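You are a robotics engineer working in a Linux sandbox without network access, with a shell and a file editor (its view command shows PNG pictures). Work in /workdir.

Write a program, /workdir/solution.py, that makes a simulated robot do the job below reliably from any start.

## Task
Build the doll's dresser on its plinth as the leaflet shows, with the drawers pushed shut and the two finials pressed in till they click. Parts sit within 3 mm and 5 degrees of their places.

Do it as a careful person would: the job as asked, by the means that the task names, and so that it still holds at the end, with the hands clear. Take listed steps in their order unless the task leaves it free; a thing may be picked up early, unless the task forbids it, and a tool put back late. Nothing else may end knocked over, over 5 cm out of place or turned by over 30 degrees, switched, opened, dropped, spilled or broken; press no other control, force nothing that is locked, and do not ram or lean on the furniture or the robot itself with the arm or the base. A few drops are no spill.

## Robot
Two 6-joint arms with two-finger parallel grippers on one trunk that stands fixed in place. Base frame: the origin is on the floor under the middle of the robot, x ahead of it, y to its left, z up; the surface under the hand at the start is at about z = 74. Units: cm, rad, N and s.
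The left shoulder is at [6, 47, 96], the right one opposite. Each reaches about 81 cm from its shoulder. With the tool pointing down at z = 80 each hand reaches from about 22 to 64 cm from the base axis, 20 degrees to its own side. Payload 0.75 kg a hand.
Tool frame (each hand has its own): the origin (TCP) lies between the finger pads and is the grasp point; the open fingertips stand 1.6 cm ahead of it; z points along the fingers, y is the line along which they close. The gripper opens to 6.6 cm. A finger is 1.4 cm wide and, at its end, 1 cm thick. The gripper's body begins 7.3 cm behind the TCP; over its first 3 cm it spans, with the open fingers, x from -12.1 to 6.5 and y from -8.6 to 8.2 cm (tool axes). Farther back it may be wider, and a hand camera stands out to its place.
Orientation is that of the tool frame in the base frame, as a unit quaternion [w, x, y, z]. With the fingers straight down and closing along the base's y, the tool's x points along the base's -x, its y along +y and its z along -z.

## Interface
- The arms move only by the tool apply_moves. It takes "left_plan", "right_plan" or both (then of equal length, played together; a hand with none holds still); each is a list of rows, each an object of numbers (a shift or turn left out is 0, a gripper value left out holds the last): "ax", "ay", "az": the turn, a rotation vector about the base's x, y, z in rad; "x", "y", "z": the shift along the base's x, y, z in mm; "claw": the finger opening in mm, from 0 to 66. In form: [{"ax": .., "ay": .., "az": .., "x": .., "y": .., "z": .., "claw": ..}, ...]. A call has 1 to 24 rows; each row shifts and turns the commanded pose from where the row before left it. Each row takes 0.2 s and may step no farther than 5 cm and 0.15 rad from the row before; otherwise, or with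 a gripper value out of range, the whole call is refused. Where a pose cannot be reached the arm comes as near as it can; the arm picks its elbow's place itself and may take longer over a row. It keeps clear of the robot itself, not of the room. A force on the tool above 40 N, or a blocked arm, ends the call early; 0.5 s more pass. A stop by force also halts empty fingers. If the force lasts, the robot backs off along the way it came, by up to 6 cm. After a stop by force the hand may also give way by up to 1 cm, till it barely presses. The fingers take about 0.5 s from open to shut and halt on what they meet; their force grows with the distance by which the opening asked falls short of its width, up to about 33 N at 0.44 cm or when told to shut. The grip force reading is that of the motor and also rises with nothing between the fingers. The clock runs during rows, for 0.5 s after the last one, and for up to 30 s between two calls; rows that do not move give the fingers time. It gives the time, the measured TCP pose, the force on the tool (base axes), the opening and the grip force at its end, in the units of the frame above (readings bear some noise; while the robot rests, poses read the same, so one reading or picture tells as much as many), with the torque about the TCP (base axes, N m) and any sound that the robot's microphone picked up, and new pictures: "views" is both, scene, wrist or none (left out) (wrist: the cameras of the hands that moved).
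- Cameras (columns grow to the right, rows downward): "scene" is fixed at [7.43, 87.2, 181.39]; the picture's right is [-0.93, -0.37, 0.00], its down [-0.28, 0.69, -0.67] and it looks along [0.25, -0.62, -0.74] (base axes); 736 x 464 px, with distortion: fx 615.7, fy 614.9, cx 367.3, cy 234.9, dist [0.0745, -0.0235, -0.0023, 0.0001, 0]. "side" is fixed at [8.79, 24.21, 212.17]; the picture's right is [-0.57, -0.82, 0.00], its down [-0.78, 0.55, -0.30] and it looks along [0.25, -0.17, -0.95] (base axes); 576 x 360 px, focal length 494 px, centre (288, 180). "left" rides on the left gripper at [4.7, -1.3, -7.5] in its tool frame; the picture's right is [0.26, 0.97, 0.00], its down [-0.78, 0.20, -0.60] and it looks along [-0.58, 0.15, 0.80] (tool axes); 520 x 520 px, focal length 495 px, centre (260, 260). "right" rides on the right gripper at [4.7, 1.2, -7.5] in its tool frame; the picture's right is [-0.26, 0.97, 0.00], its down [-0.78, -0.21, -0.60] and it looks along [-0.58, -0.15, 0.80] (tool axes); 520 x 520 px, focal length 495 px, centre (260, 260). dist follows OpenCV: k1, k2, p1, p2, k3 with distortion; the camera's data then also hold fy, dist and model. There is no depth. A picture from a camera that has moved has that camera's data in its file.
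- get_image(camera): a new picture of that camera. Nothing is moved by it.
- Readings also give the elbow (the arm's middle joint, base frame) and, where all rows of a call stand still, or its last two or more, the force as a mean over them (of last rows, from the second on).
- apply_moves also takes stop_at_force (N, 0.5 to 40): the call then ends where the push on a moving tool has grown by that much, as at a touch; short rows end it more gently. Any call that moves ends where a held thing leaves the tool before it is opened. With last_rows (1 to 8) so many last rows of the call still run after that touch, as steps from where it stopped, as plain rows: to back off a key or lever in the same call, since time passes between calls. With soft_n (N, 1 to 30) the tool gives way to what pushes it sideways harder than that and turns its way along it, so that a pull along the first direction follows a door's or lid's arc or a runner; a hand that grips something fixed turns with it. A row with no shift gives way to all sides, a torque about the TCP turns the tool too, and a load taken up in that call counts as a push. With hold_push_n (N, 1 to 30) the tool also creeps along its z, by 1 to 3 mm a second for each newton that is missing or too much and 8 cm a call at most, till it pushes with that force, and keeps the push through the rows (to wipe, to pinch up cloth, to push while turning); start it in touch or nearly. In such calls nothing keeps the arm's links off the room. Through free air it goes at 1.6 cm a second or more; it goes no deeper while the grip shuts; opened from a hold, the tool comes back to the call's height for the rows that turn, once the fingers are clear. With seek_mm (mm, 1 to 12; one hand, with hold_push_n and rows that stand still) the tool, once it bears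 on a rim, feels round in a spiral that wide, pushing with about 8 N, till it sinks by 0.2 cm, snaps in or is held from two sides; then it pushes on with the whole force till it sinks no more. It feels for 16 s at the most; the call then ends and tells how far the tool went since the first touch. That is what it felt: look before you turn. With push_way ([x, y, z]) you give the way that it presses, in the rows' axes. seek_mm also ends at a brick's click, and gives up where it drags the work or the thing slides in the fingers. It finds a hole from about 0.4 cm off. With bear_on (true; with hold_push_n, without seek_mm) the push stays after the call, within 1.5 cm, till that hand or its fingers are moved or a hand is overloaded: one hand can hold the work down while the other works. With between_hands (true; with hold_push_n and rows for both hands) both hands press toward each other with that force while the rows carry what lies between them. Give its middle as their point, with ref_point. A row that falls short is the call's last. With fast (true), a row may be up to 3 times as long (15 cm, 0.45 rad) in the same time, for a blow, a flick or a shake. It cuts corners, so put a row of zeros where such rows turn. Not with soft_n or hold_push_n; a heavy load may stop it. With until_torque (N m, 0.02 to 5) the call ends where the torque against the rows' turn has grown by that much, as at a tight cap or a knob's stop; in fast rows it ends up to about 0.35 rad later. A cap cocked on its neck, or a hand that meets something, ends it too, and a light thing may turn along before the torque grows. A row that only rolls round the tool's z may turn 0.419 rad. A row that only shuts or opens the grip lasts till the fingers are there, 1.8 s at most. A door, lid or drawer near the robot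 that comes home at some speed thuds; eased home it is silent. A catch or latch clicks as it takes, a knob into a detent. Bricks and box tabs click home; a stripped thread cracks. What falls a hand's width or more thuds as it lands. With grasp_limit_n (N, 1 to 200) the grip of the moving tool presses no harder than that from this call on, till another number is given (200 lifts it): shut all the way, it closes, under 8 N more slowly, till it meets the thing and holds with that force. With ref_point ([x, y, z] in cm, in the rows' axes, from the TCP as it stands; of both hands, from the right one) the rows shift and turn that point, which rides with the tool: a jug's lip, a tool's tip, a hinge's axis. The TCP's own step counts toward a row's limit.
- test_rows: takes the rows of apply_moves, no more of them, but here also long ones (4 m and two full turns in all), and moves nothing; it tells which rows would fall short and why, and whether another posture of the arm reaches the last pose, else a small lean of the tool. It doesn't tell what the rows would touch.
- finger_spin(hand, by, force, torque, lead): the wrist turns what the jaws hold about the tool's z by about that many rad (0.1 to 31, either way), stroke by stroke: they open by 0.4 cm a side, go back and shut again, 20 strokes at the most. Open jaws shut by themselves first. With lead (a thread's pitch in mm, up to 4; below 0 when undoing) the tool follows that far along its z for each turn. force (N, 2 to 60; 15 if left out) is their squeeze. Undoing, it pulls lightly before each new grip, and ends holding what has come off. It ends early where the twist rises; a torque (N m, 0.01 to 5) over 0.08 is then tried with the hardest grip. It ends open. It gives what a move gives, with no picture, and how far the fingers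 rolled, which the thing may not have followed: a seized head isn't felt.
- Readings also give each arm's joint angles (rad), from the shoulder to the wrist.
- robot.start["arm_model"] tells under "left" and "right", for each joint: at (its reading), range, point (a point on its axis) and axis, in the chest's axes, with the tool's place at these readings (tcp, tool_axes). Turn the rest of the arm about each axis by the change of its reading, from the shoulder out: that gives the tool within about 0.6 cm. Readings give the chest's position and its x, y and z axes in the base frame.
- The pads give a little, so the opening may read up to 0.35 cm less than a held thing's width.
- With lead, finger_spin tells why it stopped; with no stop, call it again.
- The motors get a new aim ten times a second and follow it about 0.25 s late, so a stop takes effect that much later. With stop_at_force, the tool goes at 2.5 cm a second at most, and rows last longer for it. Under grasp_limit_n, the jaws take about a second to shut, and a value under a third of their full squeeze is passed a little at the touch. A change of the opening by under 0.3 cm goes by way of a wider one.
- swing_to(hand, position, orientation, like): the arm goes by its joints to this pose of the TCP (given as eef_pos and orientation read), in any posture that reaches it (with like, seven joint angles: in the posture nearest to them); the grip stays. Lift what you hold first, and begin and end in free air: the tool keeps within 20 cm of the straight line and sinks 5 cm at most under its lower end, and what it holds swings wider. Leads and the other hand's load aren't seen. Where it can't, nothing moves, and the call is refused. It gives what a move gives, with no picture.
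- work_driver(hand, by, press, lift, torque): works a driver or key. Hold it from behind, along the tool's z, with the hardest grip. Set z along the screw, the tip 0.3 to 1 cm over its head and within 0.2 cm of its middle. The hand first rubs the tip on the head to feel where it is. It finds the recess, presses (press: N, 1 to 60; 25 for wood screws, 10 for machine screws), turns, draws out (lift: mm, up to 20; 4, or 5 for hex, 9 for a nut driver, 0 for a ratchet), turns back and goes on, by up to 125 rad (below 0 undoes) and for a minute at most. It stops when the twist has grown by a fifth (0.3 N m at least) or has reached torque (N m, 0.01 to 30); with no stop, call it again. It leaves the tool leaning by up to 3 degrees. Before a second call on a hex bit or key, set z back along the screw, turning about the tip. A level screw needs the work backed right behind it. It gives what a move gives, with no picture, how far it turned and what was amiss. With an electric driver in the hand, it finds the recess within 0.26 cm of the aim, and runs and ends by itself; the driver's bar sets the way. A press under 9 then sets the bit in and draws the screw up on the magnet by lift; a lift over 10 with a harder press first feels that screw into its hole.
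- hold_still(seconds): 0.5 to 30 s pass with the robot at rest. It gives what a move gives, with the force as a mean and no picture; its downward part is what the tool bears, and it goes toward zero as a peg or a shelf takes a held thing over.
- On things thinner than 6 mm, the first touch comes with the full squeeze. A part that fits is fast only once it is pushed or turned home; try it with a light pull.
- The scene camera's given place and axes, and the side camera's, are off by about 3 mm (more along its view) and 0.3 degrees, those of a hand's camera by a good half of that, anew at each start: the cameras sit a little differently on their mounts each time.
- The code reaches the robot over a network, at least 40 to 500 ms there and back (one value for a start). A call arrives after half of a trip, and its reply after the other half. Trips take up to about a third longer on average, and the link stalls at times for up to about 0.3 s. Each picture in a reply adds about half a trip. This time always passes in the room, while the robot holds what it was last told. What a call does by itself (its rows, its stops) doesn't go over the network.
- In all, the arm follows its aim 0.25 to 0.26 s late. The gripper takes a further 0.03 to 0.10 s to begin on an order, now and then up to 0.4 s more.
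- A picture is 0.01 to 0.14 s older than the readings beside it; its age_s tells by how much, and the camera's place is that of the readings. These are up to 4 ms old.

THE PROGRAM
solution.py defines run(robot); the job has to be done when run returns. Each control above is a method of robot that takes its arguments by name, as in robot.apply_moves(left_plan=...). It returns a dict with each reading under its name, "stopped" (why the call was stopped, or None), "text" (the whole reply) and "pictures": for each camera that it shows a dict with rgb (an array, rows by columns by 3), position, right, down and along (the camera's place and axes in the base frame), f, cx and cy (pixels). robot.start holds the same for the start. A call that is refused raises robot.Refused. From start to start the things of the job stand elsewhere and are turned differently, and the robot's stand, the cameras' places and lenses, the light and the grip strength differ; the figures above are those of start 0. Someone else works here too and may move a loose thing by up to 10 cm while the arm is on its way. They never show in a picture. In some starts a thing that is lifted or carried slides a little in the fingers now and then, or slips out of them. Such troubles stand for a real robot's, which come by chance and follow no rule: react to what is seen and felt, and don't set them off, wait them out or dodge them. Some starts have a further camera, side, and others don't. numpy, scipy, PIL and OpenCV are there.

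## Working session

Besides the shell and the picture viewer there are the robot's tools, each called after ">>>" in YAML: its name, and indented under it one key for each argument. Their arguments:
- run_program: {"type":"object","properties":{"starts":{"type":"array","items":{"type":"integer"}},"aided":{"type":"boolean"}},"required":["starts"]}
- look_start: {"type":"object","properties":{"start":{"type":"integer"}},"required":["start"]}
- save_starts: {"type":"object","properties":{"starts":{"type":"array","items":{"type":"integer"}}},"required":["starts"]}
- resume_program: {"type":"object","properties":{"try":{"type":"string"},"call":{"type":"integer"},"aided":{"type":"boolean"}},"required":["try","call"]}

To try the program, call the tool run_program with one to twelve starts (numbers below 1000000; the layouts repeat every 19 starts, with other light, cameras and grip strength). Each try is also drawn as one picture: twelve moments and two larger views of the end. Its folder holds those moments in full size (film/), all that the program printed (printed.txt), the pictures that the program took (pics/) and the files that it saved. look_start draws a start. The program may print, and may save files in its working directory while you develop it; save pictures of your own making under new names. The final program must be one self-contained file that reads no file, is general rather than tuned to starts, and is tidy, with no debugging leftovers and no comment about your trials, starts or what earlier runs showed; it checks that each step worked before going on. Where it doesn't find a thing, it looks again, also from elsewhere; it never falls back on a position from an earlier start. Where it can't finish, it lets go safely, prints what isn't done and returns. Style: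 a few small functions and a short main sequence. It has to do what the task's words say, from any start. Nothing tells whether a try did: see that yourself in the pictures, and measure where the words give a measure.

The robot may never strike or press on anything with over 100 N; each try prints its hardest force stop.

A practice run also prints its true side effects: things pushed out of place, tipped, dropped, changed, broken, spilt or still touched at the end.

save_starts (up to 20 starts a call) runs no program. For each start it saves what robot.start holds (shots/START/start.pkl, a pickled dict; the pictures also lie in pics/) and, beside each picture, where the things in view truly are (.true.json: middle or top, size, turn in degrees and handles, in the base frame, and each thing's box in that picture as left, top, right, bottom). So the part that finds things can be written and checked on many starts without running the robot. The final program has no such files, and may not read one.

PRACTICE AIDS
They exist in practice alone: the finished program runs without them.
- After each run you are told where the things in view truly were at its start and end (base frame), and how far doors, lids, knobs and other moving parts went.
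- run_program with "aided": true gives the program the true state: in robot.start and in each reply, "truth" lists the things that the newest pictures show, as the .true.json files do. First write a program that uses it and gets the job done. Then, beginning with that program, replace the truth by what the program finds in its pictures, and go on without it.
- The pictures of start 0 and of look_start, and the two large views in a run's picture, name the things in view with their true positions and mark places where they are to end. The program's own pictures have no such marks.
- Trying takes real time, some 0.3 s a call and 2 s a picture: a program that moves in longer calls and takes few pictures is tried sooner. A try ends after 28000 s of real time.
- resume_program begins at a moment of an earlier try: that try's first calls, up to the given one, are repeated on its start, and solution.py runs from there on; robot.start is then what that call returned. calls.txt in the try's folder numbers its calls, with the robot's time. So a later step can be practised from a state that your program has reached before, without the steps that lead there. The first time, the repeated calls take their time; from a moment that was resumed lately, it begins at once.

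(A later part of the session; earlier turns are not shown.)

```bash
cd /workdir && ls && wc -l src/*.py && cat src/j_main.py
```

```text
an1.py
an2.py
an3.py
ba.py
bench.py
build.py
crop.py
dev
dims.py
ed.py
fake.py
fing.py
kin.py
lib.py
mksurvey.py
model0.py
pics
resume.py
runs
shots
show.py
solution.py
src
start0
survey1.py
tmp
tools.py
vis0.py
   64 src/a_math.py
  201 src/b_shapes.py
   85 src/c_things.py
  191 src/d_arm.py
  240 src/e_vision.py
  203 src/f_cell.py
  178 src/g_room.py
  222 src/h_plan.py
  307 src/i_skills.py
  151 src/j_main.py
 1842 total
# ---------------------------------------------------------------- the job

ATTEMPTS, ROUNDS = 8, 60


def loose(cell, name):
    return [part for part in cell.parts if part.name == name and part.goal is None]


def choose(cell, step):
    """The best plan for one of the loose parts of the step's kind, or else for a thing in its way."""
    parts = cell.held or loose(cell, step.name)
    if not parts:
        raise Mishap(f"no {step.name} is to be seen")
    for askew in (False, True):
        options = [plan(cell, part, step, askew) if part.name == step.name else plan_aside(cell, part) for part in parts]
        best = min(options, key=lambda option: option.cost)
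        if not np.isfinite(best.cost) and not askew and (hindrance := in_the_way(cell, parts, step)):
            best = plan_aside(cell, parts[0] if cell.held else hindrance)
        if np.isfinite(best.cost):
            return best
    raise Mishap(f"the {step.name} cannot be brought to its place as it lies")


def bring(cell, step):
    """Takes a loose part of the step's kind to its place, regripping it on the way as needed."""
    for _ in range(12):
        if not cell.held:
            survey(cell)
        _, part, leg, then = choose(cell, step)
        if not part.holder:
            pick_up(cell, part, leg, way_out(part, step))
            continue
        hold(part, leg)
        if then is None:
            fit_in(cell, part, step)
            return part
        (hand_over if isinstance(then, Leg) else lay_down)(cell, part, then)
    raise Mishap(f"the {step.name} gets no nearer")


def seat(cell, part, step):
    """Looks whether a part that was let go in its joints is home, and pushes it there if it isn't."""
    for attempt in range(5):
        part.home = shift(*step.way * (step_to(step.goal, part.pose)[:3] @ step.way)) @ step.goal
        part.doubt = IN_PLACE + spread(*.25 * step.way, 0, 0, 0)
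        part.pose = part.home if part.name == "finial" else part.pose
        check(cell, *cell.arms)
        if not (found_in_joints(cell, part, step) and part.clearly_seen):
            view_dresser(cell)
            if not found_in_joints(cell, part, step):
                part.expect(part.pose, ASKEW)
                cell.seek([] if refind(cell, part, []) else [part])
        if part not in cell.parts or not in_line(cell, part, step):
            raise Mishap(f"the {part.name} is not in its joints")
        if still_to_go(cell, part, step) < .15:
            part.home = part.goal = step.goal
            part.doubt = IN_PLACE
            return
        part.home = part.pose
        press(cell, part, step, step.force + attempt * max(step.force / 2, .4))
    raise Mishap(f"the {part.name} does not go home")


def inspect(cell):
    """Looks the dresser over; a part that has come out of its place counts as loose again."""
    view_dresser(cell)
    built = [(step, cell.built(step)) for step in STEPS if cell.built(step)]
    for step, part in built:
        if found_in_joints(cell, part, step) and step_to(part.where, step.goal)[:3] @ step.way > .25:
            part.expect(part.pose, LET_GO)
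            part.goal = None
    cell.seek([part for _, part in built if part.missed])


def recover(cell, step):
    """Gets the hands clear of what they touch after a mishap, and makes sure of what they hold."""
    for arm in cell.arms:
        if not cell.load(arm) and room_for_arm(arm, arm.angles[None], arm.opening, cell.obstacles() + cell.held) < .8:
            back_off(arm, arm.opening)
    for part in cell.held:
        if norm(part.where[:3, 3] - step.goal[:3, 3]) < step.gates[0] + 1:
            berth = way_out(part, step)
            part.holder.slide(shift(*-berth.way * berth.length) @ part.holder.where)
        try:
            check_hold(cell, part)
        except Mishap:
            cell.seek([part])
    for arm in cell.arms if cell.setbacks > 1 else ():
        if not cell.load(arm):
            travel(cell, arm, RESTING)


def advance(cell):
    """Does the first step of the leaflet that is still open."""
    if cell.setbacks:
        recover(cell, cell.open_steps[0])
    if any(part.missed and part.goal is not None for part in cell.parts):
        inspect(cell)
    step = cell.open_steps[0]
    started = [part for part in loose(cell, step.name) if not part.holder and in_line(cell, part, step)]
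    seat(cell, started[0] if started else bring(cell, step), step)


def set_up(robot):
    """Finds the kit by the first camera that shows it, or gives None."""
    cameras = [name for name in ("scene", "side", "left", "right") if name in robot.start["pictures"]]
    for name in 2 * cameras:
        kit = find_kit(robot.get_image(camera=name)["pictures"][name])
        if kit is not None:
            return Cell(robot, kit)


def stand_clear(cell):
    """Lays down what is still held, and takes both hands away."""
    for _ in range(3):
        with contextlib.suppress(Mishap, cell.robot.Refused):
            if cell.open_steps:
                recover(cell, cell.open_steps[0])
            for aside in [plan_aside(cell, part) for part in cell.held]:
                if aside.then:
                    lay_down(cell, aside.part, aside.then)
            for arm in cell.arms:
                travel(cell, arm, RESTING)
            return


def build(cell):
    for _ in range(ROUNDS):
        try:
            if cell.open_steps:
                advance(cell)
            if not cell.open_steps:
                inspect(cell)
            cell.setbacks = 0
        except (Mishap, cell.robot.Refused) as trouble:
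            print(f"Trying again: {trouble}.")
            cell.setbacks += 1
        if cell.setbacks == ATTEMPTS or not (cell.setbacks or cell.open_steps):
            return


def run(robot):
    cell = set_up(robot)
    if cell is None:
        print("Nothing is done: the kit is not to be seen.")
        return
    build(cell)
    stand_clear(cell)
    left = ", ".join(step.name for step in cell.open_steps)
    print(f"Not done: {left}." if left else "The dresser is built.")
```

```bash
cd /workdir && cat src/i_skills.py
```

```text
# ---------------------------------------------------------------- looking for parts

LOOKOUTS = [(-7, 22), (-7, -24), (-9, 3), (-7, -8), (4, 20), (4, -20), (-18, 26), (-18, -26), (-18, 0), (6, 0),
            (-4, 38), (-4, -38)]
FROM_ABOVE, FROM_ASIDE = np.array([-.5, -.3, 1]), np.array([-1, -.4, .5])


def check(cell, *arms):
    """Looks; a part that has gone from its place on the mat is sought in the same pictures."""
    cell.look(*arms)
    cell.seek([part for part in cell.parts if part.missed and part.doubt is ON_MAT])


def look_down_on(cell, x, y):
    """Looks at a place of the mat with the nearer of the free hands."""
    arm = min(cell.arms, key=lambda arm: abs(arm.base[1, 3] - y) + 100 * bool(cell.load(arm)))
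    posture = viewpoint(cell, arm, np.array([x, y, 0.]), FROM_ABOVE * (1, arm.sign, 1), (34, 40))
    go_to_work(cell, arm, [arm.tool(posture)], OPEN)
    check(cell, arm)
    if not arm.calibrated:
        cell.calibrate(*cell.views)
    cell.search(*cell.views)


def survey(cell):
    """Looks over the mat, place by place, till all parts are known and both cameras are calibrated."""
    for x, y in LOOKOUTS:
        if cell.lost or not all(arm.calibrated for arm in cell.arms):
            look_down_on(cell, x, y)


def go_watched(cell, arm, poses, point, opening=None):
    """Takes an arm to the first of its working poses, and the other hand's camera to where it sees a point."""
    watcher, postures = cell.other(arm), arm.solve(np.array(poses))
    if not np.isfinite(postures).all():
        raise Mishap(f"that is out of the {arm.name} arm's reach")

    def watch():
        side, beside = FROM_ASIDE * (1, watcher.sign, 1), arm_balls(arm, [*postures[::-1], arm.angles], OPEN)
        travel(cell, watcher, viewpoint(cell, watcher, point, side, (20, 24, 29, 35), beside), OPEN)

    try:
        watch()
        travel(cell, arm, postures[0], opening)
    except Mishap:
        travel(cell, watcher, RESTING)
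        travel(cell, arm, postures[0], opening)
        with contextlib.suppress(Mishap):
            watch()


def refind(cell, part, guesses):
    """Tries other poses for a part whose edges fit the last pictures poorly; tells whether it is seen then."""
    if not part.clearly_seen:
        rivals = [Thing(part.name, T, 4 * part.doubt, part.holder) for T in [part.pose, *guesses]]
        for best in cell.fitting(cell.views, rivals, but=part)[:1]:
            if best.merit > part.merit + 10:
                part.pose, part.edges_found, part.edges_in_view = best.pose, best.edges_found, best.edges_in_view
    return part.seen


def check_hold(cell, part, *arms):
    """Finds how a part sits in the fingers, by these arms' cameras or both; tells how far it has slid."""
    check(cell, *arms or cell.arms)
    slides = [shift(x, 0, z) for x, z in ((.6, 0), (-.6, 0), (0, .6), (0, 1.2), (.6, .8), (-.6, .8))]
    swings = [turn(Y, side * angle) for angle in (10, 20, 35, 50, 70, 90) for side in (1, -1)]
    askew = part.home[:3, :3] @ skew(part.name, inv(part.home))
    squarings = [moved(np.eye(4), np.r_[0, 0, 0, -share * askew]) for share in (.5, 1) if part.doubt is ASKEW]
    guesses = [shift(*PAD) @ slip @ shift(*-PAD) @ part.home for slip in squarings + slides + swings]
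    if not refind(cell, part, guesses):
        raise Mishap(f"the {part.name} is not to be seen in the {part.holder.name} hand")
    slip, part.home = norm(part.from_home() * (1, 1, 1, 4, 4, 4)), part.pose
    return slip


def view_dresser(cell):
    """Looks at the dresser from its front with each free hand."""
    free = [arm for arm in cell.arms if not cell.load(arm)]
    middle = Z * max(part.goal[2, 3] for part in cell.parts if part.goal is not None) / 2
    for arm in free:
        other, side = cell.other(arm), FROM_ASIDE * (1, 1.5 * arm.sign, 1)
        beside = arm_balls(other, other.angles, OPEN)
        travel(cell, arm, viewpoint(cell, arm, middle, side, (27, 31, 35), beside), OPEN)
    check(cell, *free)


# ---------------------------------------------------------------- handling

def take(cell, part, leg, then=()):
    """Closes a hand on a part, where it lies or where the other hand holds it."""
    arm, planned, name = leg.arm, part.where, part.name

    def tool(before):
        return part.where @ leg.tool @ shift(z=-before)

    go_to_work(cell, arm, [tool(BACK_OFF), tool(0), *then], OPEN)
    for _ in range(3):
        if part.holder:
            check_hold(cell, part)
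        else:
            check(cell, arm)
            cell.seek([part] if part in cell.parts and not part.seen else [])
        if part not in cell.parts or part.name != name or norm(step_to(planned, part.where) * (1, 1, 1, 6, 6, 6)) > 2:
            raise Mishap(f"the {name} is not where it was")
        if norm(step_to(arm.where, tool(BACK_OFF))[:3]) < 1:
            break
        arm.go(tool(BACK_OFF))
    arm.run_up(tool(1.5), tool(0)[:3, 2], .17 - .3 * norm(skew(name, leg.tool)), clear_of(leg.width))
    arm.slide(tool(0))
    if norm(step_to(arm.where, tool(0))[:3]) > .45:
        raise Mishap(f"the fingers do not get round the {name}")
    arm.grip(0)
    if not leg.width - .4 < arm.opening < leg.width + .7:
        raise Mishap(f"the fingers closed to {arm.opening} cm on the {name}")


def back_off(arm, width):
    arm.grip(clear_of(width))
    arm.slide(arm.where @ shift(z=-1.2))
    arm.go(arm.where @ shift(z=1.2 - BACK_OFF))


def hold(part, leg):
    part.expect(inv(leg.tool), ASKEW if norm(skew(part.name, leg.tool)) > .06 else GRIPPED, leg.arm)
    part.width = leg.width


def pick_up(cell, part, leg, berth):
    lift = shift(*-berth.way * berth.length)
    take(cell, part, leg, [lift @ part.where @ leg.tool])
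    hold(part, leg)
    leg.arm.slide(lift @ leg.arm.where)
    if part.doubt is ASKEW:
        check_hold(cell, part, leg.arm)


def let_go(part):
    arm = part.holder
    part.expect(part.where, LET_GO)
    back_off(arm, part.width)


def meeting(cell, part, leg):
    """The holder's joint angles at which the other hand can best take the part over."""
    giver, count = part.holder, 6000
    tools = np.array([inv(part.pose), leg.tool])
    middle = np.mean([arm.base[:3, 3] for arm in cell.arms], 0)
    at = np.c_[dice.uniform(-17, -8, count), middle[1] + dice.uniform(-8, 8, count), dice.uniform(9, 20, count)]
    poses = pose(at, Rotation.random(count, random_state=dice).as_matrix()) @ shift(*-tools[:, :3, 3].mean(0))
    visits = [(arm, arm.solve(poses @ tool @ shift(z=-back))) for arm, tool in zip((giver, leg.arm), tools) for back in (0, BACK_OFF)]
    cost = sum(strain(q) + .05 * np.square(np.nan_to_num(q[:, 3])) for _, q in visits) + at[:, 2] / 10
    cost += sum(np.maximum((poses @ tool @ arm.camera.pose)[:, 2, 2] + .4, 0) for arm, tool in zip((giver, leg.arm), tools))
    best = np.argsort(cost)[:min(200, np.isfinite(cost).sum())]
    if len(best):
        gaps = [room_for_arm(arm, q[best], OPEN, cell.obstacles()) for arm, q in visits]
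        gaps.append(room(place(poses[best], part.shape.points), 0, cell.obstacles()))
        gaps.append(.8 + ball_gaps(arm_balls(giver, visits[0][1][best], clear_of(part.width)),
                                   arm_balls(leg.arm, visits[2][1][best], clear_of(leg.width))).diagonal())
        cost = cost[best] + tightness(np.min(gaps, 0), 1.8, 3)
        if np.isfinite(cost).any():
            return visits[0][1][best[cost.argmin()]]
    raise Mishap(f"the hands cannot meet with the {part.name}")


def hand_over(cell, part, leg):
    giver, width = part.holder, part.width
    go_to_work(cell, giver, [giver.tool(meeting(cell, part, leg))])
    check_hold(cell, part, giver)
    take(cell, part, leg)
    hold(part, leg)
    back_off(giver, width)


def lay_down(cell, part, berth):
    arm = part.holder

    def tool(above):
        return shift(z=above) @ berth.pose @ inv(part.pose)

    go_to_work(cell, arm, [tool(berth.length), tool(0) @ shift(z=-BACK_OFF), tool(0)])
    if check_hold(cell, part, arm) > 1:
        raise Mishap(f"the {part.name} has shifted in the fingers")
    arm.go(tool(.5))
    arm.slide(tool(-.15))
    let_go(part)
    part.expect(pose((*part.pose[:2, 3], berth.pose[2, 3]), berth.pose[:3, :3]), ON_MAT)


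# ---------------------------------------------------------------- joining

HIGH = .09  # A part that is slid in is aimed so much too high, since one that bears down on its mates tips them.
FINIAL_FORCES = (3, 6, 9, 13, 18)


def mates(cell, step):
    return [part for part in cell.parts if part.name == step.mates and part.goal is not None]


def joints(cell, step):
    """For each mate of a step, the point where the part will touch it, and how far that lies off its place."""
    for mate in mates(cell, step):
        point = np.clip(place(inv(mate.goal), step.goal[:3, 3]), mate.shape.low, mate.shape.high)
        yield place(mate.goal, point), place(mate.pose, point) - place(mate.goal, point)


def target(cell, step):
    """The step's goal, shifted as the parts are that it meets."""
    return shift(*np.mean([off for _, off in joints(cell, step)], 0)) @ step.goal


def still_to_go(cell, part, step):
    """How far the part is from home along its way, at the joint where it is farthest."""
    return max((point + off - place(part.where @ inv(step.goal), point)) @ step.way for point, off in joints(cell, step))


def in_line(cell, part, step):
    """Whether a part lies in its joints, be it not yet home."""
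    step_left = step_to(part.where, target(cell, step))
    askew = norm(np.cross(part.where[:3, 2], Z)) if part.name == "finial" else norm(step_left[3:])
    return (norm(np.cross(step_left[:3], step.way)) < .3 and askew < .09
            and -.3 < still_to_go(cell, part, step) < step.gates[-1] - .2)


def found_in_joints(cell, part, step):
    """Seeks a part in the last pictures along the line on which it goes in."""
    return refind(cell, part, [shift(*-step.way * back) @ step.goal for back in (0, .4, .8, 1.3, 1.8)])


def watch_joint(cell, part, step):
    """Looks at a held part and at its mates, which one that is slid in may have tipped back."""
    for mate in mates(cell, step):
        mate.pose = mate.home
    if check_hold(cell, part) > .7:
        raise Mishap(f"the {part.name} has shifted in the fingers")
    for mate in mates(cell, step) if step.way[0] else ():
        heel = mate.goal @ shift(mate.shape.high[0], 0, mate.shape.low[2] + .9)
        refind(cell, mate, [heel @ turn(Y, angle) @ inv(heel) @ mate.goal for angle in (3, 6, 10, 15)])
    if all(mate.missed for mate in mates(cell, step)):
        raise Mishap(f"the {step.mates} is not in its place")
    return still_to_go(cell, part, step)


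def fit_in(cell, part, step):
    """Leads a held part through its gates, while the other hand's camera watches too."""
    arm, aside = part.holder, 0 * Z

    def tool(before):
        return shift(*HIGH * step.way[0] * Z + aside - step.way * before) @ target(cell, step) @ inv(part.pose)

    poses = [tool(step.gates[0] + 1.2), tool(step.short) @ shift(z=-BACK_OFF), tool(step.short)]
    mouth = step.goal[:3, 3] + step.way * ((part.shape.starts @ step.way).max() - step.gates[0])
    go_watched(cell, arm, poses, mouth)
    left = watch_joint(cell, part, step)
    for gate in step.gates:
        for attempt in itertools.count():
            if left < gate - .25:
                break
            if attempt:
                arm.slide(shift(*-step.way * (gate + .6 - step_to(part.where, step.goal)[:3] @ step.way)) @ arm.where)
                aside = np.cross(dice.normal(0, .025 * min(attempt, 3), 3), step.way)
                watch_joint(cell, part, step)
            if attempt == 7:
                raise Mishap(f"the {part.name} does not go in")
            arm.run_up(tool(gate + .35), step.way, .07)
            arm.slide(tool(gate - .45), min(step.force, 1.5) * step.way)
            left = watch_joint(cell, part, step)
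    for force in FINIAL_FORCES if part.name == "finial" else [step.force]:
        if "click" in arm.slide(tool(step.short), force * step.way)["text"]:
            break
    if watch_joint(cell, part, step) > step.short + .7:
        raise Mishap(f"the {part.name} sticks")
    let_go(part)


@functools.cache
def pokes():
    """Poses of a shut hand whose fingertips are at the origin and point more or less along z."""
    return np.array([turn(Z, bearing) @ turn(Y, tilt) @ turn(Z, roll - bearing) @ shift(-.33, 0, -1.7)
                     for tilt in (0, 15, 30, 45) for bearing in range(0, 360, 45 if tilt else 360) for roll in range(0, 360, 30)])


def press(cell, part, step, force):
    """Pushes a part home with shut fingers."""
    facing = turn(Y, 90 if step.way[0] else 180) @ pokes()

    def tool(part_at, before):
        return shift(*place(part_at, step.spot) - before * step.way) @ facing

    options = []
    for arm in cell.arms:
        start, end = arm.solve(tool(part.where, 1.5)), arm.solve(tool(step.goal, .5))
        cost = strain(start) + strain(end) + 3 - 3 * facing[:, :3, 2] @ step.way + .5 * abs(np.nan_to_num(start) - arm.angles).sum(1)
        fine = np.isfinite(cost)
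        cost[fine] += tightness(room_for_arm(arm, start[fine], .6, cell.obstacles()), .3, 1.2)
        cost[fine] += tightness(room_for_arm(arm, end[fine], .6, cell.obstacles(but=part) + [Thing(part.name, step.goal)]), .2, .5)
        options.append((cost.min(), arm, cost.argmin()))
    cost, arm, choice = min(options, key=lambda option: option[0])
    if not np.isfinite(cost):
        raise Mishap(f"no fingertip gets at the {part.name}")
    facing = facing[choice]
    go_watched(cell, arm, [tool(part.where, 1.5), tool(step.goal, 0)], place(part.where, step.spot), 0)
    check(cell, *cell.arms)
    arm.run_up(tool(part.where, .5), step.way, .12)
    arm.slide(tool(target(cell, step), -.1), force * step.way)
    arm.slide(tool(part.where, 1.5))
    part.pose = step.goal
```

```bash
cd /workdir && cat src/a_math.py src/c_things.py src/d_arm.py
```

```text
"""Builds the doll's dresser. Units: cm, rad, N. Poses are 4 x 4 matrices in the kit's frame:
origin on the mat under the plinth, x towards the dresser's back, y to the left, z up."""
import collections
import contextlib
import functools
import itertools

import cv2
import numpy as np
from scipy.linalg import block_diag
from scipy.sparse.csgraph import dijkstra
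from scipy.spatial.transform import Rotation

inv, norm = np.linalg.inv, np.linalg.norm
X, Y, Z = np.eye(3)
dice = np.random.default_rng(0)


class Mishap(Exception):
    """A step went otherwise than planned; it is begun again from what the cameras show."""


# ---------------------------------------------------------------- poses

def pose(at=(0, 0, 0), axes=np.eye(3)):
    T = np.zeros(np.broadcast_shapes(np.shape(at)[:-1], np.shape(axes)[:-2]) + (4, 4))
    T[..., :3, :3], T[..., :3, 3], T[..., 3, 3] = axes, at, 1
    return T


def shift(x=0, y=0, z=0):
    return pose((x, y, z))


def rotation(axis, angle):
    cross, angle = np.cross(np.eye(3), axis), np.asarray(angle)[..., None, None]
    return np.eye(3) + np.sin(angle) * cross + (1 - np.cos(angle)) * (cross @ cross)


def turn(axis, degrees):
    return pose(axes=rotation(axis, np.radians(degrees)))


def moved(T, step):
    """T shifted by step[:3] and turned about its own origin by the rotation vector step[3:]."""
    return pose(T[:3, 3] + step[:3], Rotation.from_rotvec(step[3:]).as_matrix() @ T[:3, :3])


def step_to(A, B):
    """The step for which moved(A, step) is B."""
    return np.r_[B[:3, 3] - A[:3, 3], Rotation.from_matrix(B[:3, :3] @ A[:3, :3].T).as_rotvec()]


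def place(T, points):
    return np.asarray(points) @ np.swapaxes(T[..., :3, :3], -1, -2) + (T[:, None, :3, 3] if T.ndim > 2 else T[:3, 3])


def unit(v):
    return v / np.maximum(norm(v, axis=-1, keepdims=True), 1e-9)


def spread(*sigmas):
    return np.diag(np.square(sigmas, dtype=float))


# ---------------------------------------------------------------- things and steps

IN_PLACE = spread(.07, .07, .05, .015, .015, .012)
IN_HOLDER = spread(.12, .12, .03, .02, .015, .02)
ON_MAT = spread(.5, .5, .04, .015, .015, .12)
LET_GO = spread(.2, .2, .2, .04, .04, .04)
GRIPPED = spread(.2, .06, .2, .02, .06, .02)
ASKEW = spread(.6, .3, .6, .15, .15, .15)


class Thing:
    """Its pose is in the kit's frame or, while an arm holds it, in that tool's.
    Before each look it is believed to be at home, with the covariance doubt."""

    def __init__(self, name, at, doubt=None, holder=None):
        self.name, self.goal, self.width, self.redness = name, None, None, 0
        self.edges_in_view = self.edges_found = 0
        self.expect(at, doubt, holder)

    def expect(self, at, doubt, holder=None):
        self.pose, self.home, self.doubt, self.holder = at, at, doubt, holder

    @property
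    def shape(self):
        return SHAPES[self.name]

    @property
    def where(self):
        return self.holder.where @ self.pose if self.holder else self.pose

    @property
    def seen(self):
        return self.edges_found > max(12, .45 * self.edges_in_view)

    @property
    def clearly_seen(self):
        return self.edges_found > max(20, .62 * self.edges_in_view)

    @property
    def merit(self):
        return 3 * self.edges_found - self.edges_in_view

    @property
    def missed(self):
        return self.edges_in_view > 30 and self.edges_found < .35 * self.edges_in_view

    def overlaps(self, other):
        points = place(inv(other.where) @ self.where, self.shape.points)
        return ((points > other.shape.low - .1) & (points < other.shape.high + .1)).all(1).mean() > .3

    def twists(self):
        return np.kron(np.eye(2), self.holder.where[:3, :3] if self.holder else np.eye(3))

    def from_home(self):
        return step_to(self.home, self.pose)

    def nudge(self, step):
        self.pose = moved(self.pose, step)


HOLDERS = [("plinth", 0, 0, .7), ("drawer shelf", -3.5, -18.2, 1.1), ("worktop", 5.2, -18.2, 1.3),
           ("back panel", 6.8, 25.5, 8.5), ("cornice", -11, -18.2, 1.3),
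           *[("cupboard side", -16.35, y, 4.6) for y in (12.5, 17.2, 21.9)],
           *[("rack side", -16.6, y, 5.1) for y in (27, 31.5)],
           *[("plate shelf", x, y, 1.1) for x, y in ((-17.5, -18.2), (.9, 21.5))],
           *[("finial", x, -30.8, 1.8) for x in (.5, 4.45)]]
DRAWERS = ["red drawer", "blue drawer"]
KIT = collections.Counter([name for name, *_ in HOLDERS] + 2 * DRAWERS)

# A part goes in along `way` and meets its mates at each gate, a distance before its goal.
# The fingers let go `short` of the goal; a fingertip can push it home at `spot` on the part.
Step = collections.namedtuple("Step", "name goal way mates gates spot force short", defaults=(3, 0))
STEPS = [
    *[Step("cupboard side", shift(-.35, y, 4.9), -Z, "plinth", [.9], (.8, 0, 3.5)) for y in POSTS],
    Step("drawer shelf", shift(-.35, 0, 4.92), X, "cupboard side", [4.5, 2.25], (-2.25, 1.2, 0), 0, 1.3),
    Step("worktop", shift(0, 0, 8.9), -Z, "cupboard side", [.9], (0, 0, .5)),
    Step("back panel", shift(2.235, 0, 8.9), -Z, "worktop", [9, 4.8, 1], (0, 0, 8.5), 2),
    *[Step(name, shift(-.95, y, z), X, "cupboard side", [4.55], (-2.85, 0, 0), 0, 1.8)
      for name, z in (("red drawer", 2.93), ("blue drawer", 6.75)) for y in (-3.1, 3.1)],
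    *[Step("rack side", shift(.8, y, 13.4), -Z, "worktop", [.9], (0, 0, 4.9)) for y in POSTS[::2]],
    *[Step("plate shelf", shift(.8, 0, z), X, "rack side", [2.4, 1.2], (-1.2, 0, 0), 0) for z in (12.15, 14.95)],
    Step("cornice", shift(.8, 0, 17.9), -Z, "rack side", [.9], (0, 0, .5)),
    *[Step("finial", shift(.8, y, 19.1), -Z, "cornice", [.9], (0, 0, 1.6), 8) for y in (-4, 4)],
]

# ---------------------------------------------------------------- arms

UPPER_ARM, FOREARM, HAND = np.array([5.955, 0, 30]), 30, 19.98
JOINT_RANGE = np.array([(-2.9, -1.7, .45, -2.9, .25, -2.9), (2.9, 1.22, 2.75, 2.9, 1.95, 2.9)])
JOINT_STOPS = JOINT_RANGE + np.outer((-1, 1), (.1, .025, .1, .1, .1, .1))
STIFFNESS = np.array([5000, 26500, 22000, 1000, 4300, 900])
SAG_BY_LEVER = np.array([0, 1.85, 1.5, 9, 5.5, 0]) * 1e-4
FRICTION = np.array([5.3, 3.3, 4, 1.3, 1.2, 3.6]) * 1e-3
DRIFT = spread(.004, .006, .006, .012, .012, .012, .1, .1, .1)
OPEN = 6.6


class Arm:
    """error: what to add to the six joint readings and to the shoulder's place to get the true ones.
    order: the joint angles last asked for, from which the soft joints rest off by sag, friction and trim.
    trim: what is learnt from the misses, in a lasting part and one for the present posture."""

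    def __init__(self, robot, name, kit):
        start, self.robot, self.name, self.kit = robot.start, robot, name, kit
        self.sign = -1 if name == "left" else 1
        self.base = inv(kit) @ shift(*start["chest position"]) @ shift(6, -47 * self.sign)
        self.error = self.home = np.zeros(9)
        self.doubt = spread(.015, .015, .02, .05, .05, .05, .6, .6, .6)
        self.order, self.trim = None, np.zeros((2, 6))
        self.read(start)
        mount = inv(kit @ self.where) @ camera_pose(start["pictures"][name])
        self.camera = Thing("camera", mount, spread(.15, .15, .2, .003, .003, .003), self)

    def read(self, reply):
        """Takes in the coarse joint readings, refined by the finer one of the tool's place."""
        coarse = np.delete(reply[self.name + "_joint angles"], 2)
        axes, places, T = self.chain(coarse)
        off = place(inv(self.kit), reply[self.name + "_eef_pos"]) + self.error[6:] - T[:3, 3]
        self.reading = coarse + np.linalg.pinv(np.cross(axes, T[:3, 3] - places).T) @ off
        self.opening = reply[self.name + "_opening"]
        self.where = self.tool(self.angles)

    @property
    def calibrated(self):
        return self.camera.pose is not self.camera.home

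    @property
    def angles(self):
        return self.reading + self.error[:6]

    def chain(self, q):
        """The axes and places of the six joints at the angles q, and the tool's pose."""
        R, at = self.base[:3, :3], self.base[:3, 3] + self.error[6:] + np.zeros(np.shape(q)[:-1] + (3,))
        axes, places = [], []
        links = (0 * Z, UPPER_ARM, FOREARM * Z, 0 * Z, 0 * Z, HAND * Z)
        for j, (axis, link) in enumerate(zip((self.sign * Z, Y, Y, self.sign * Z, Y, self.sign * Z), links)):
            R = R @ rotation(axis, q[..., j])
            axes.append(R @ axis)
            places.append(at)
            at = at + R @ link
        return np.stack(axes, -2), np.stack(places, -2), pose(at, R)

    def tool(self, q):
        return self.chain(q)[2]

    def solve(self, T):
        """The joint angles that bring the tool to T; not numbers where there are none."""
        T = inv(shift(*self.error[6:]) @ self.base) @ T
        x, y, z = np.moveaxis(T[..., :3, 3] - HAND * T[..., :3, 2], -1, 0)
        upper, kink = norm(UPPER_ARM), np.arctan2(UPPER_ARM[0], UPPER_ARM[2])
        bend = np.arccos(np.clip((x * x + y * y + z * z - upper ** 2 - FOREARM ** 2) / (2 * upper * FOREARM), -1, 1))
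        waist = np.arctan2(y, x)
        lean = np.arctan2(np.hypot(x, y), z) - np.arctan2(FOREARM * np.sin(bend), upper + FOREARM * np.cos(bend))
        W = rotation(Y, -lean - bend) @ rotation(Z, -waist) @ T[..., :3, :3]
        q = np.stack([self.sign * waist, lean - kink, bend + kink, self.sign * np.arctan2(W[..., 1, 2], W[..., 0, 2]),
                      np.arccos(np.clip(W[..., 2, 2], -1, 1)), self.sign * np.arctan2(W[..., 2, 1], -W[..., 2, 0])], -1)
        return np.where(((q > JOINT_STOPS[0]) & (q < JOINT_STOPS[1])).all(-1, keepdims=True), q, np.nan)

    def twists(self):
        """How the tool shifts and turns with each of the nine errors."""
        axes, places, T = self.chain(self.angles)
        return np.c_[np.c_[np.cross(axes, T[:3, 3] - places), axes].T, np.eye(6, 3)]

    def from_home(self):
        return self.error - self.home

    def nudge(self, step):
        self.error = self.error + step
        self.where = self.tool(self.angles)

    def parts(self):
        """What the cameras may see of this hand."""
        fingers = [Thing((name, side), shift(y=side * self.opening / 2), holder=self)
                   for name in ("fingertip", "finger") for side in (-1, 1)]
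        return fingers + [Thing("hand", np.eye(4), holder=self)]

    def sag(self, q):
        """How far the arm's weight turns each joint from its order."""
        axes, places, T = self.chain(q)
        hand = T[..., None, :3, :] @ (-.8, 0, -10, 1) - places
        forearm, upper_arm = [(places[..., [j], :] - places) * (np.arange(6) < j)[:, None] for j in (3, 2)]
        return SAG_BY_LEVER * (np.cross(1.1 * hand + forearm + upper_arm, -Z) * axes).sum(-1)

    def at_ease(self):
        """The order under which the joints stay where they are and push nowhere."""
        return self.reading - self.sag(self.angles) - self.trim.sum(0)

    def get_in_step(self):
        """Makes the standing order known again, as it is not at the start or after a stop."""
        if self.order is None:
            order = self.at_ease()
            T = self.kit @ shift(*-self.error[6:]) @ self.tool(order)
            try:
                self.read(self.robot.swing_to(
                    hand=self.name, position=T[:3, 3].tolist(), like=np.insert(order, 2, 0).tolist(),
                    orientation=np.roll(Rotation.from_matrix(T[:3, :3]).as_quat(), 1).tolist()))
                self.order = order
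            except self.robot.Refused:
                self.order = self.reading

    def rows(self, orders):
        """The rows of apply_moves that lead from the standing order through these."""
        poses, rows = self.kit @ self.tool(np.vstack([self.order, orders])), []
        for A, B in zip(poses, poses[1:]):
            step = step_to(A, B)
            count = int(max(norm(step[:3]) / 4.9, norm(step[3:]) / .145)) + 1
            row = step * (10, 10, 10, 1, 1, 1) / count
            rows += [dict(zip(("x", "y", "z", "ax", "ay", "az"), row.tolist()))] * count
        return rows

    def send(self, orders, opening=None, wait=1):
        """Fingers that are to close do so at once, fingers that are to open only at the end."""
        self.get_in_step()
        rows = self.rows(orders) + [{"x": 0}] * wait
        if opening is not None:
            first = 0 if opening < self.opening else len(rows) - wait - 1
            rows[first:] = [dict(row, claw=10 * opening) for row in rows[first:]]
        for part in np.array_split(rows, (len(rows) + 23) // 24):
            before, self.order = self.reading, None
            reply = self.robot.apply_moves(**{self.name + "_plan": list(part)})
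            self.read(reply)
            self.doubt = self.doubt + DRIFT * norm((self.reading - before) * (1, 1, 1, .5, .5, .5))
            if reply["stopped"] or "out of reach" in reply["text"]:
                raise Mishap(f"the {self.name} arm stopped: {reply['stopped'] or 'out of reach'}")
        self.order = orders[-1]
        return reply

    def follow(self, path, force=None, opening=None):
        """Moves through true joint angles, a row each, leading each joint by its friction.
        With a force, it ends pushing so; without, it is in free air and learns its trim."""
        path, rows = np.vstack([self.angles, path]), np.arange(len(path))
        heading = np.clip((path[np.minimum(rows + 3, len(rows))] - path[np.maximum(rows - 4, 0)]) / .002, -1, 1)
        sag = self.sag(path[1:])
        self.trim[1] *= np.exp(-norm(path[-1] - path[0]) / .4)
        orders = path[1:] - self.error[:6] - sag - self.trim.sum(0) + (FRICTION + .4 * abs(sag)) * heading
        if force is not None:
            orders += (rows[:, None] + 1) / len(rows) * (force @ self.twists()[:3, :6]) / STIFFNESS
        reply = self.send(orders, opening)
        if force is None:
            miss = np.clip(self.angles - path[-1], -.012, .012)
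            self.trim = self.trim + [.1 * miss * (abs(heading[-1]) == 1), .4 * miss]
        return reply

    def line(self, pace, T, *onward):
        """The joint path of a straight move to T, in rows of about pace, and of a row to each onward pose."""
        step = step_to(self.where, T)
        count = int(max(norm(step[:3]), 12 * norm(step[3:])) / pace) + 2
        path = self.solve(np.array([moved(self.where, step * share) for share in eased(count)] + [*onward]))
        if not (abs(np.diff(np.vstack([self.angles, path]), axis=0)) < .5).all():
            raise Mishap(f"the {self.name} arm cannot go straight there")
        return path

    def go(self, T):
        self.follow(self.line(.7, T))

    def slide(self, T, force=0 * Z):
        """Moves slowly and straight while in touch with something."""
        return self.follow(self.line(.3, T), force)

    def run_up(self, T, way, within, opening=None):
        """Comes to T along way, and again till the readings show the tool on that line."""
        for attempt in range(5):
            self.follow(self.line(.5, *[shift(*-way * back) @ T for back in (.65, .45, .25, .1, 0)]), opening=opening)
            miss, opening = step_to(self.where, T), None
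            if norm(np.r_[np.cross(miss[:3], way), 4 * miss[3:]]) < within * (1 + attempt / 5):
                return

    def grip(self, opening):
        self.send([self.at_ease()], opening, wait=4)


def eased(count):
    share = np.arange(1, count + 1) / count
    return share - np.sin(2 * np.pi * share) / (2 * np.pi) * .5
```

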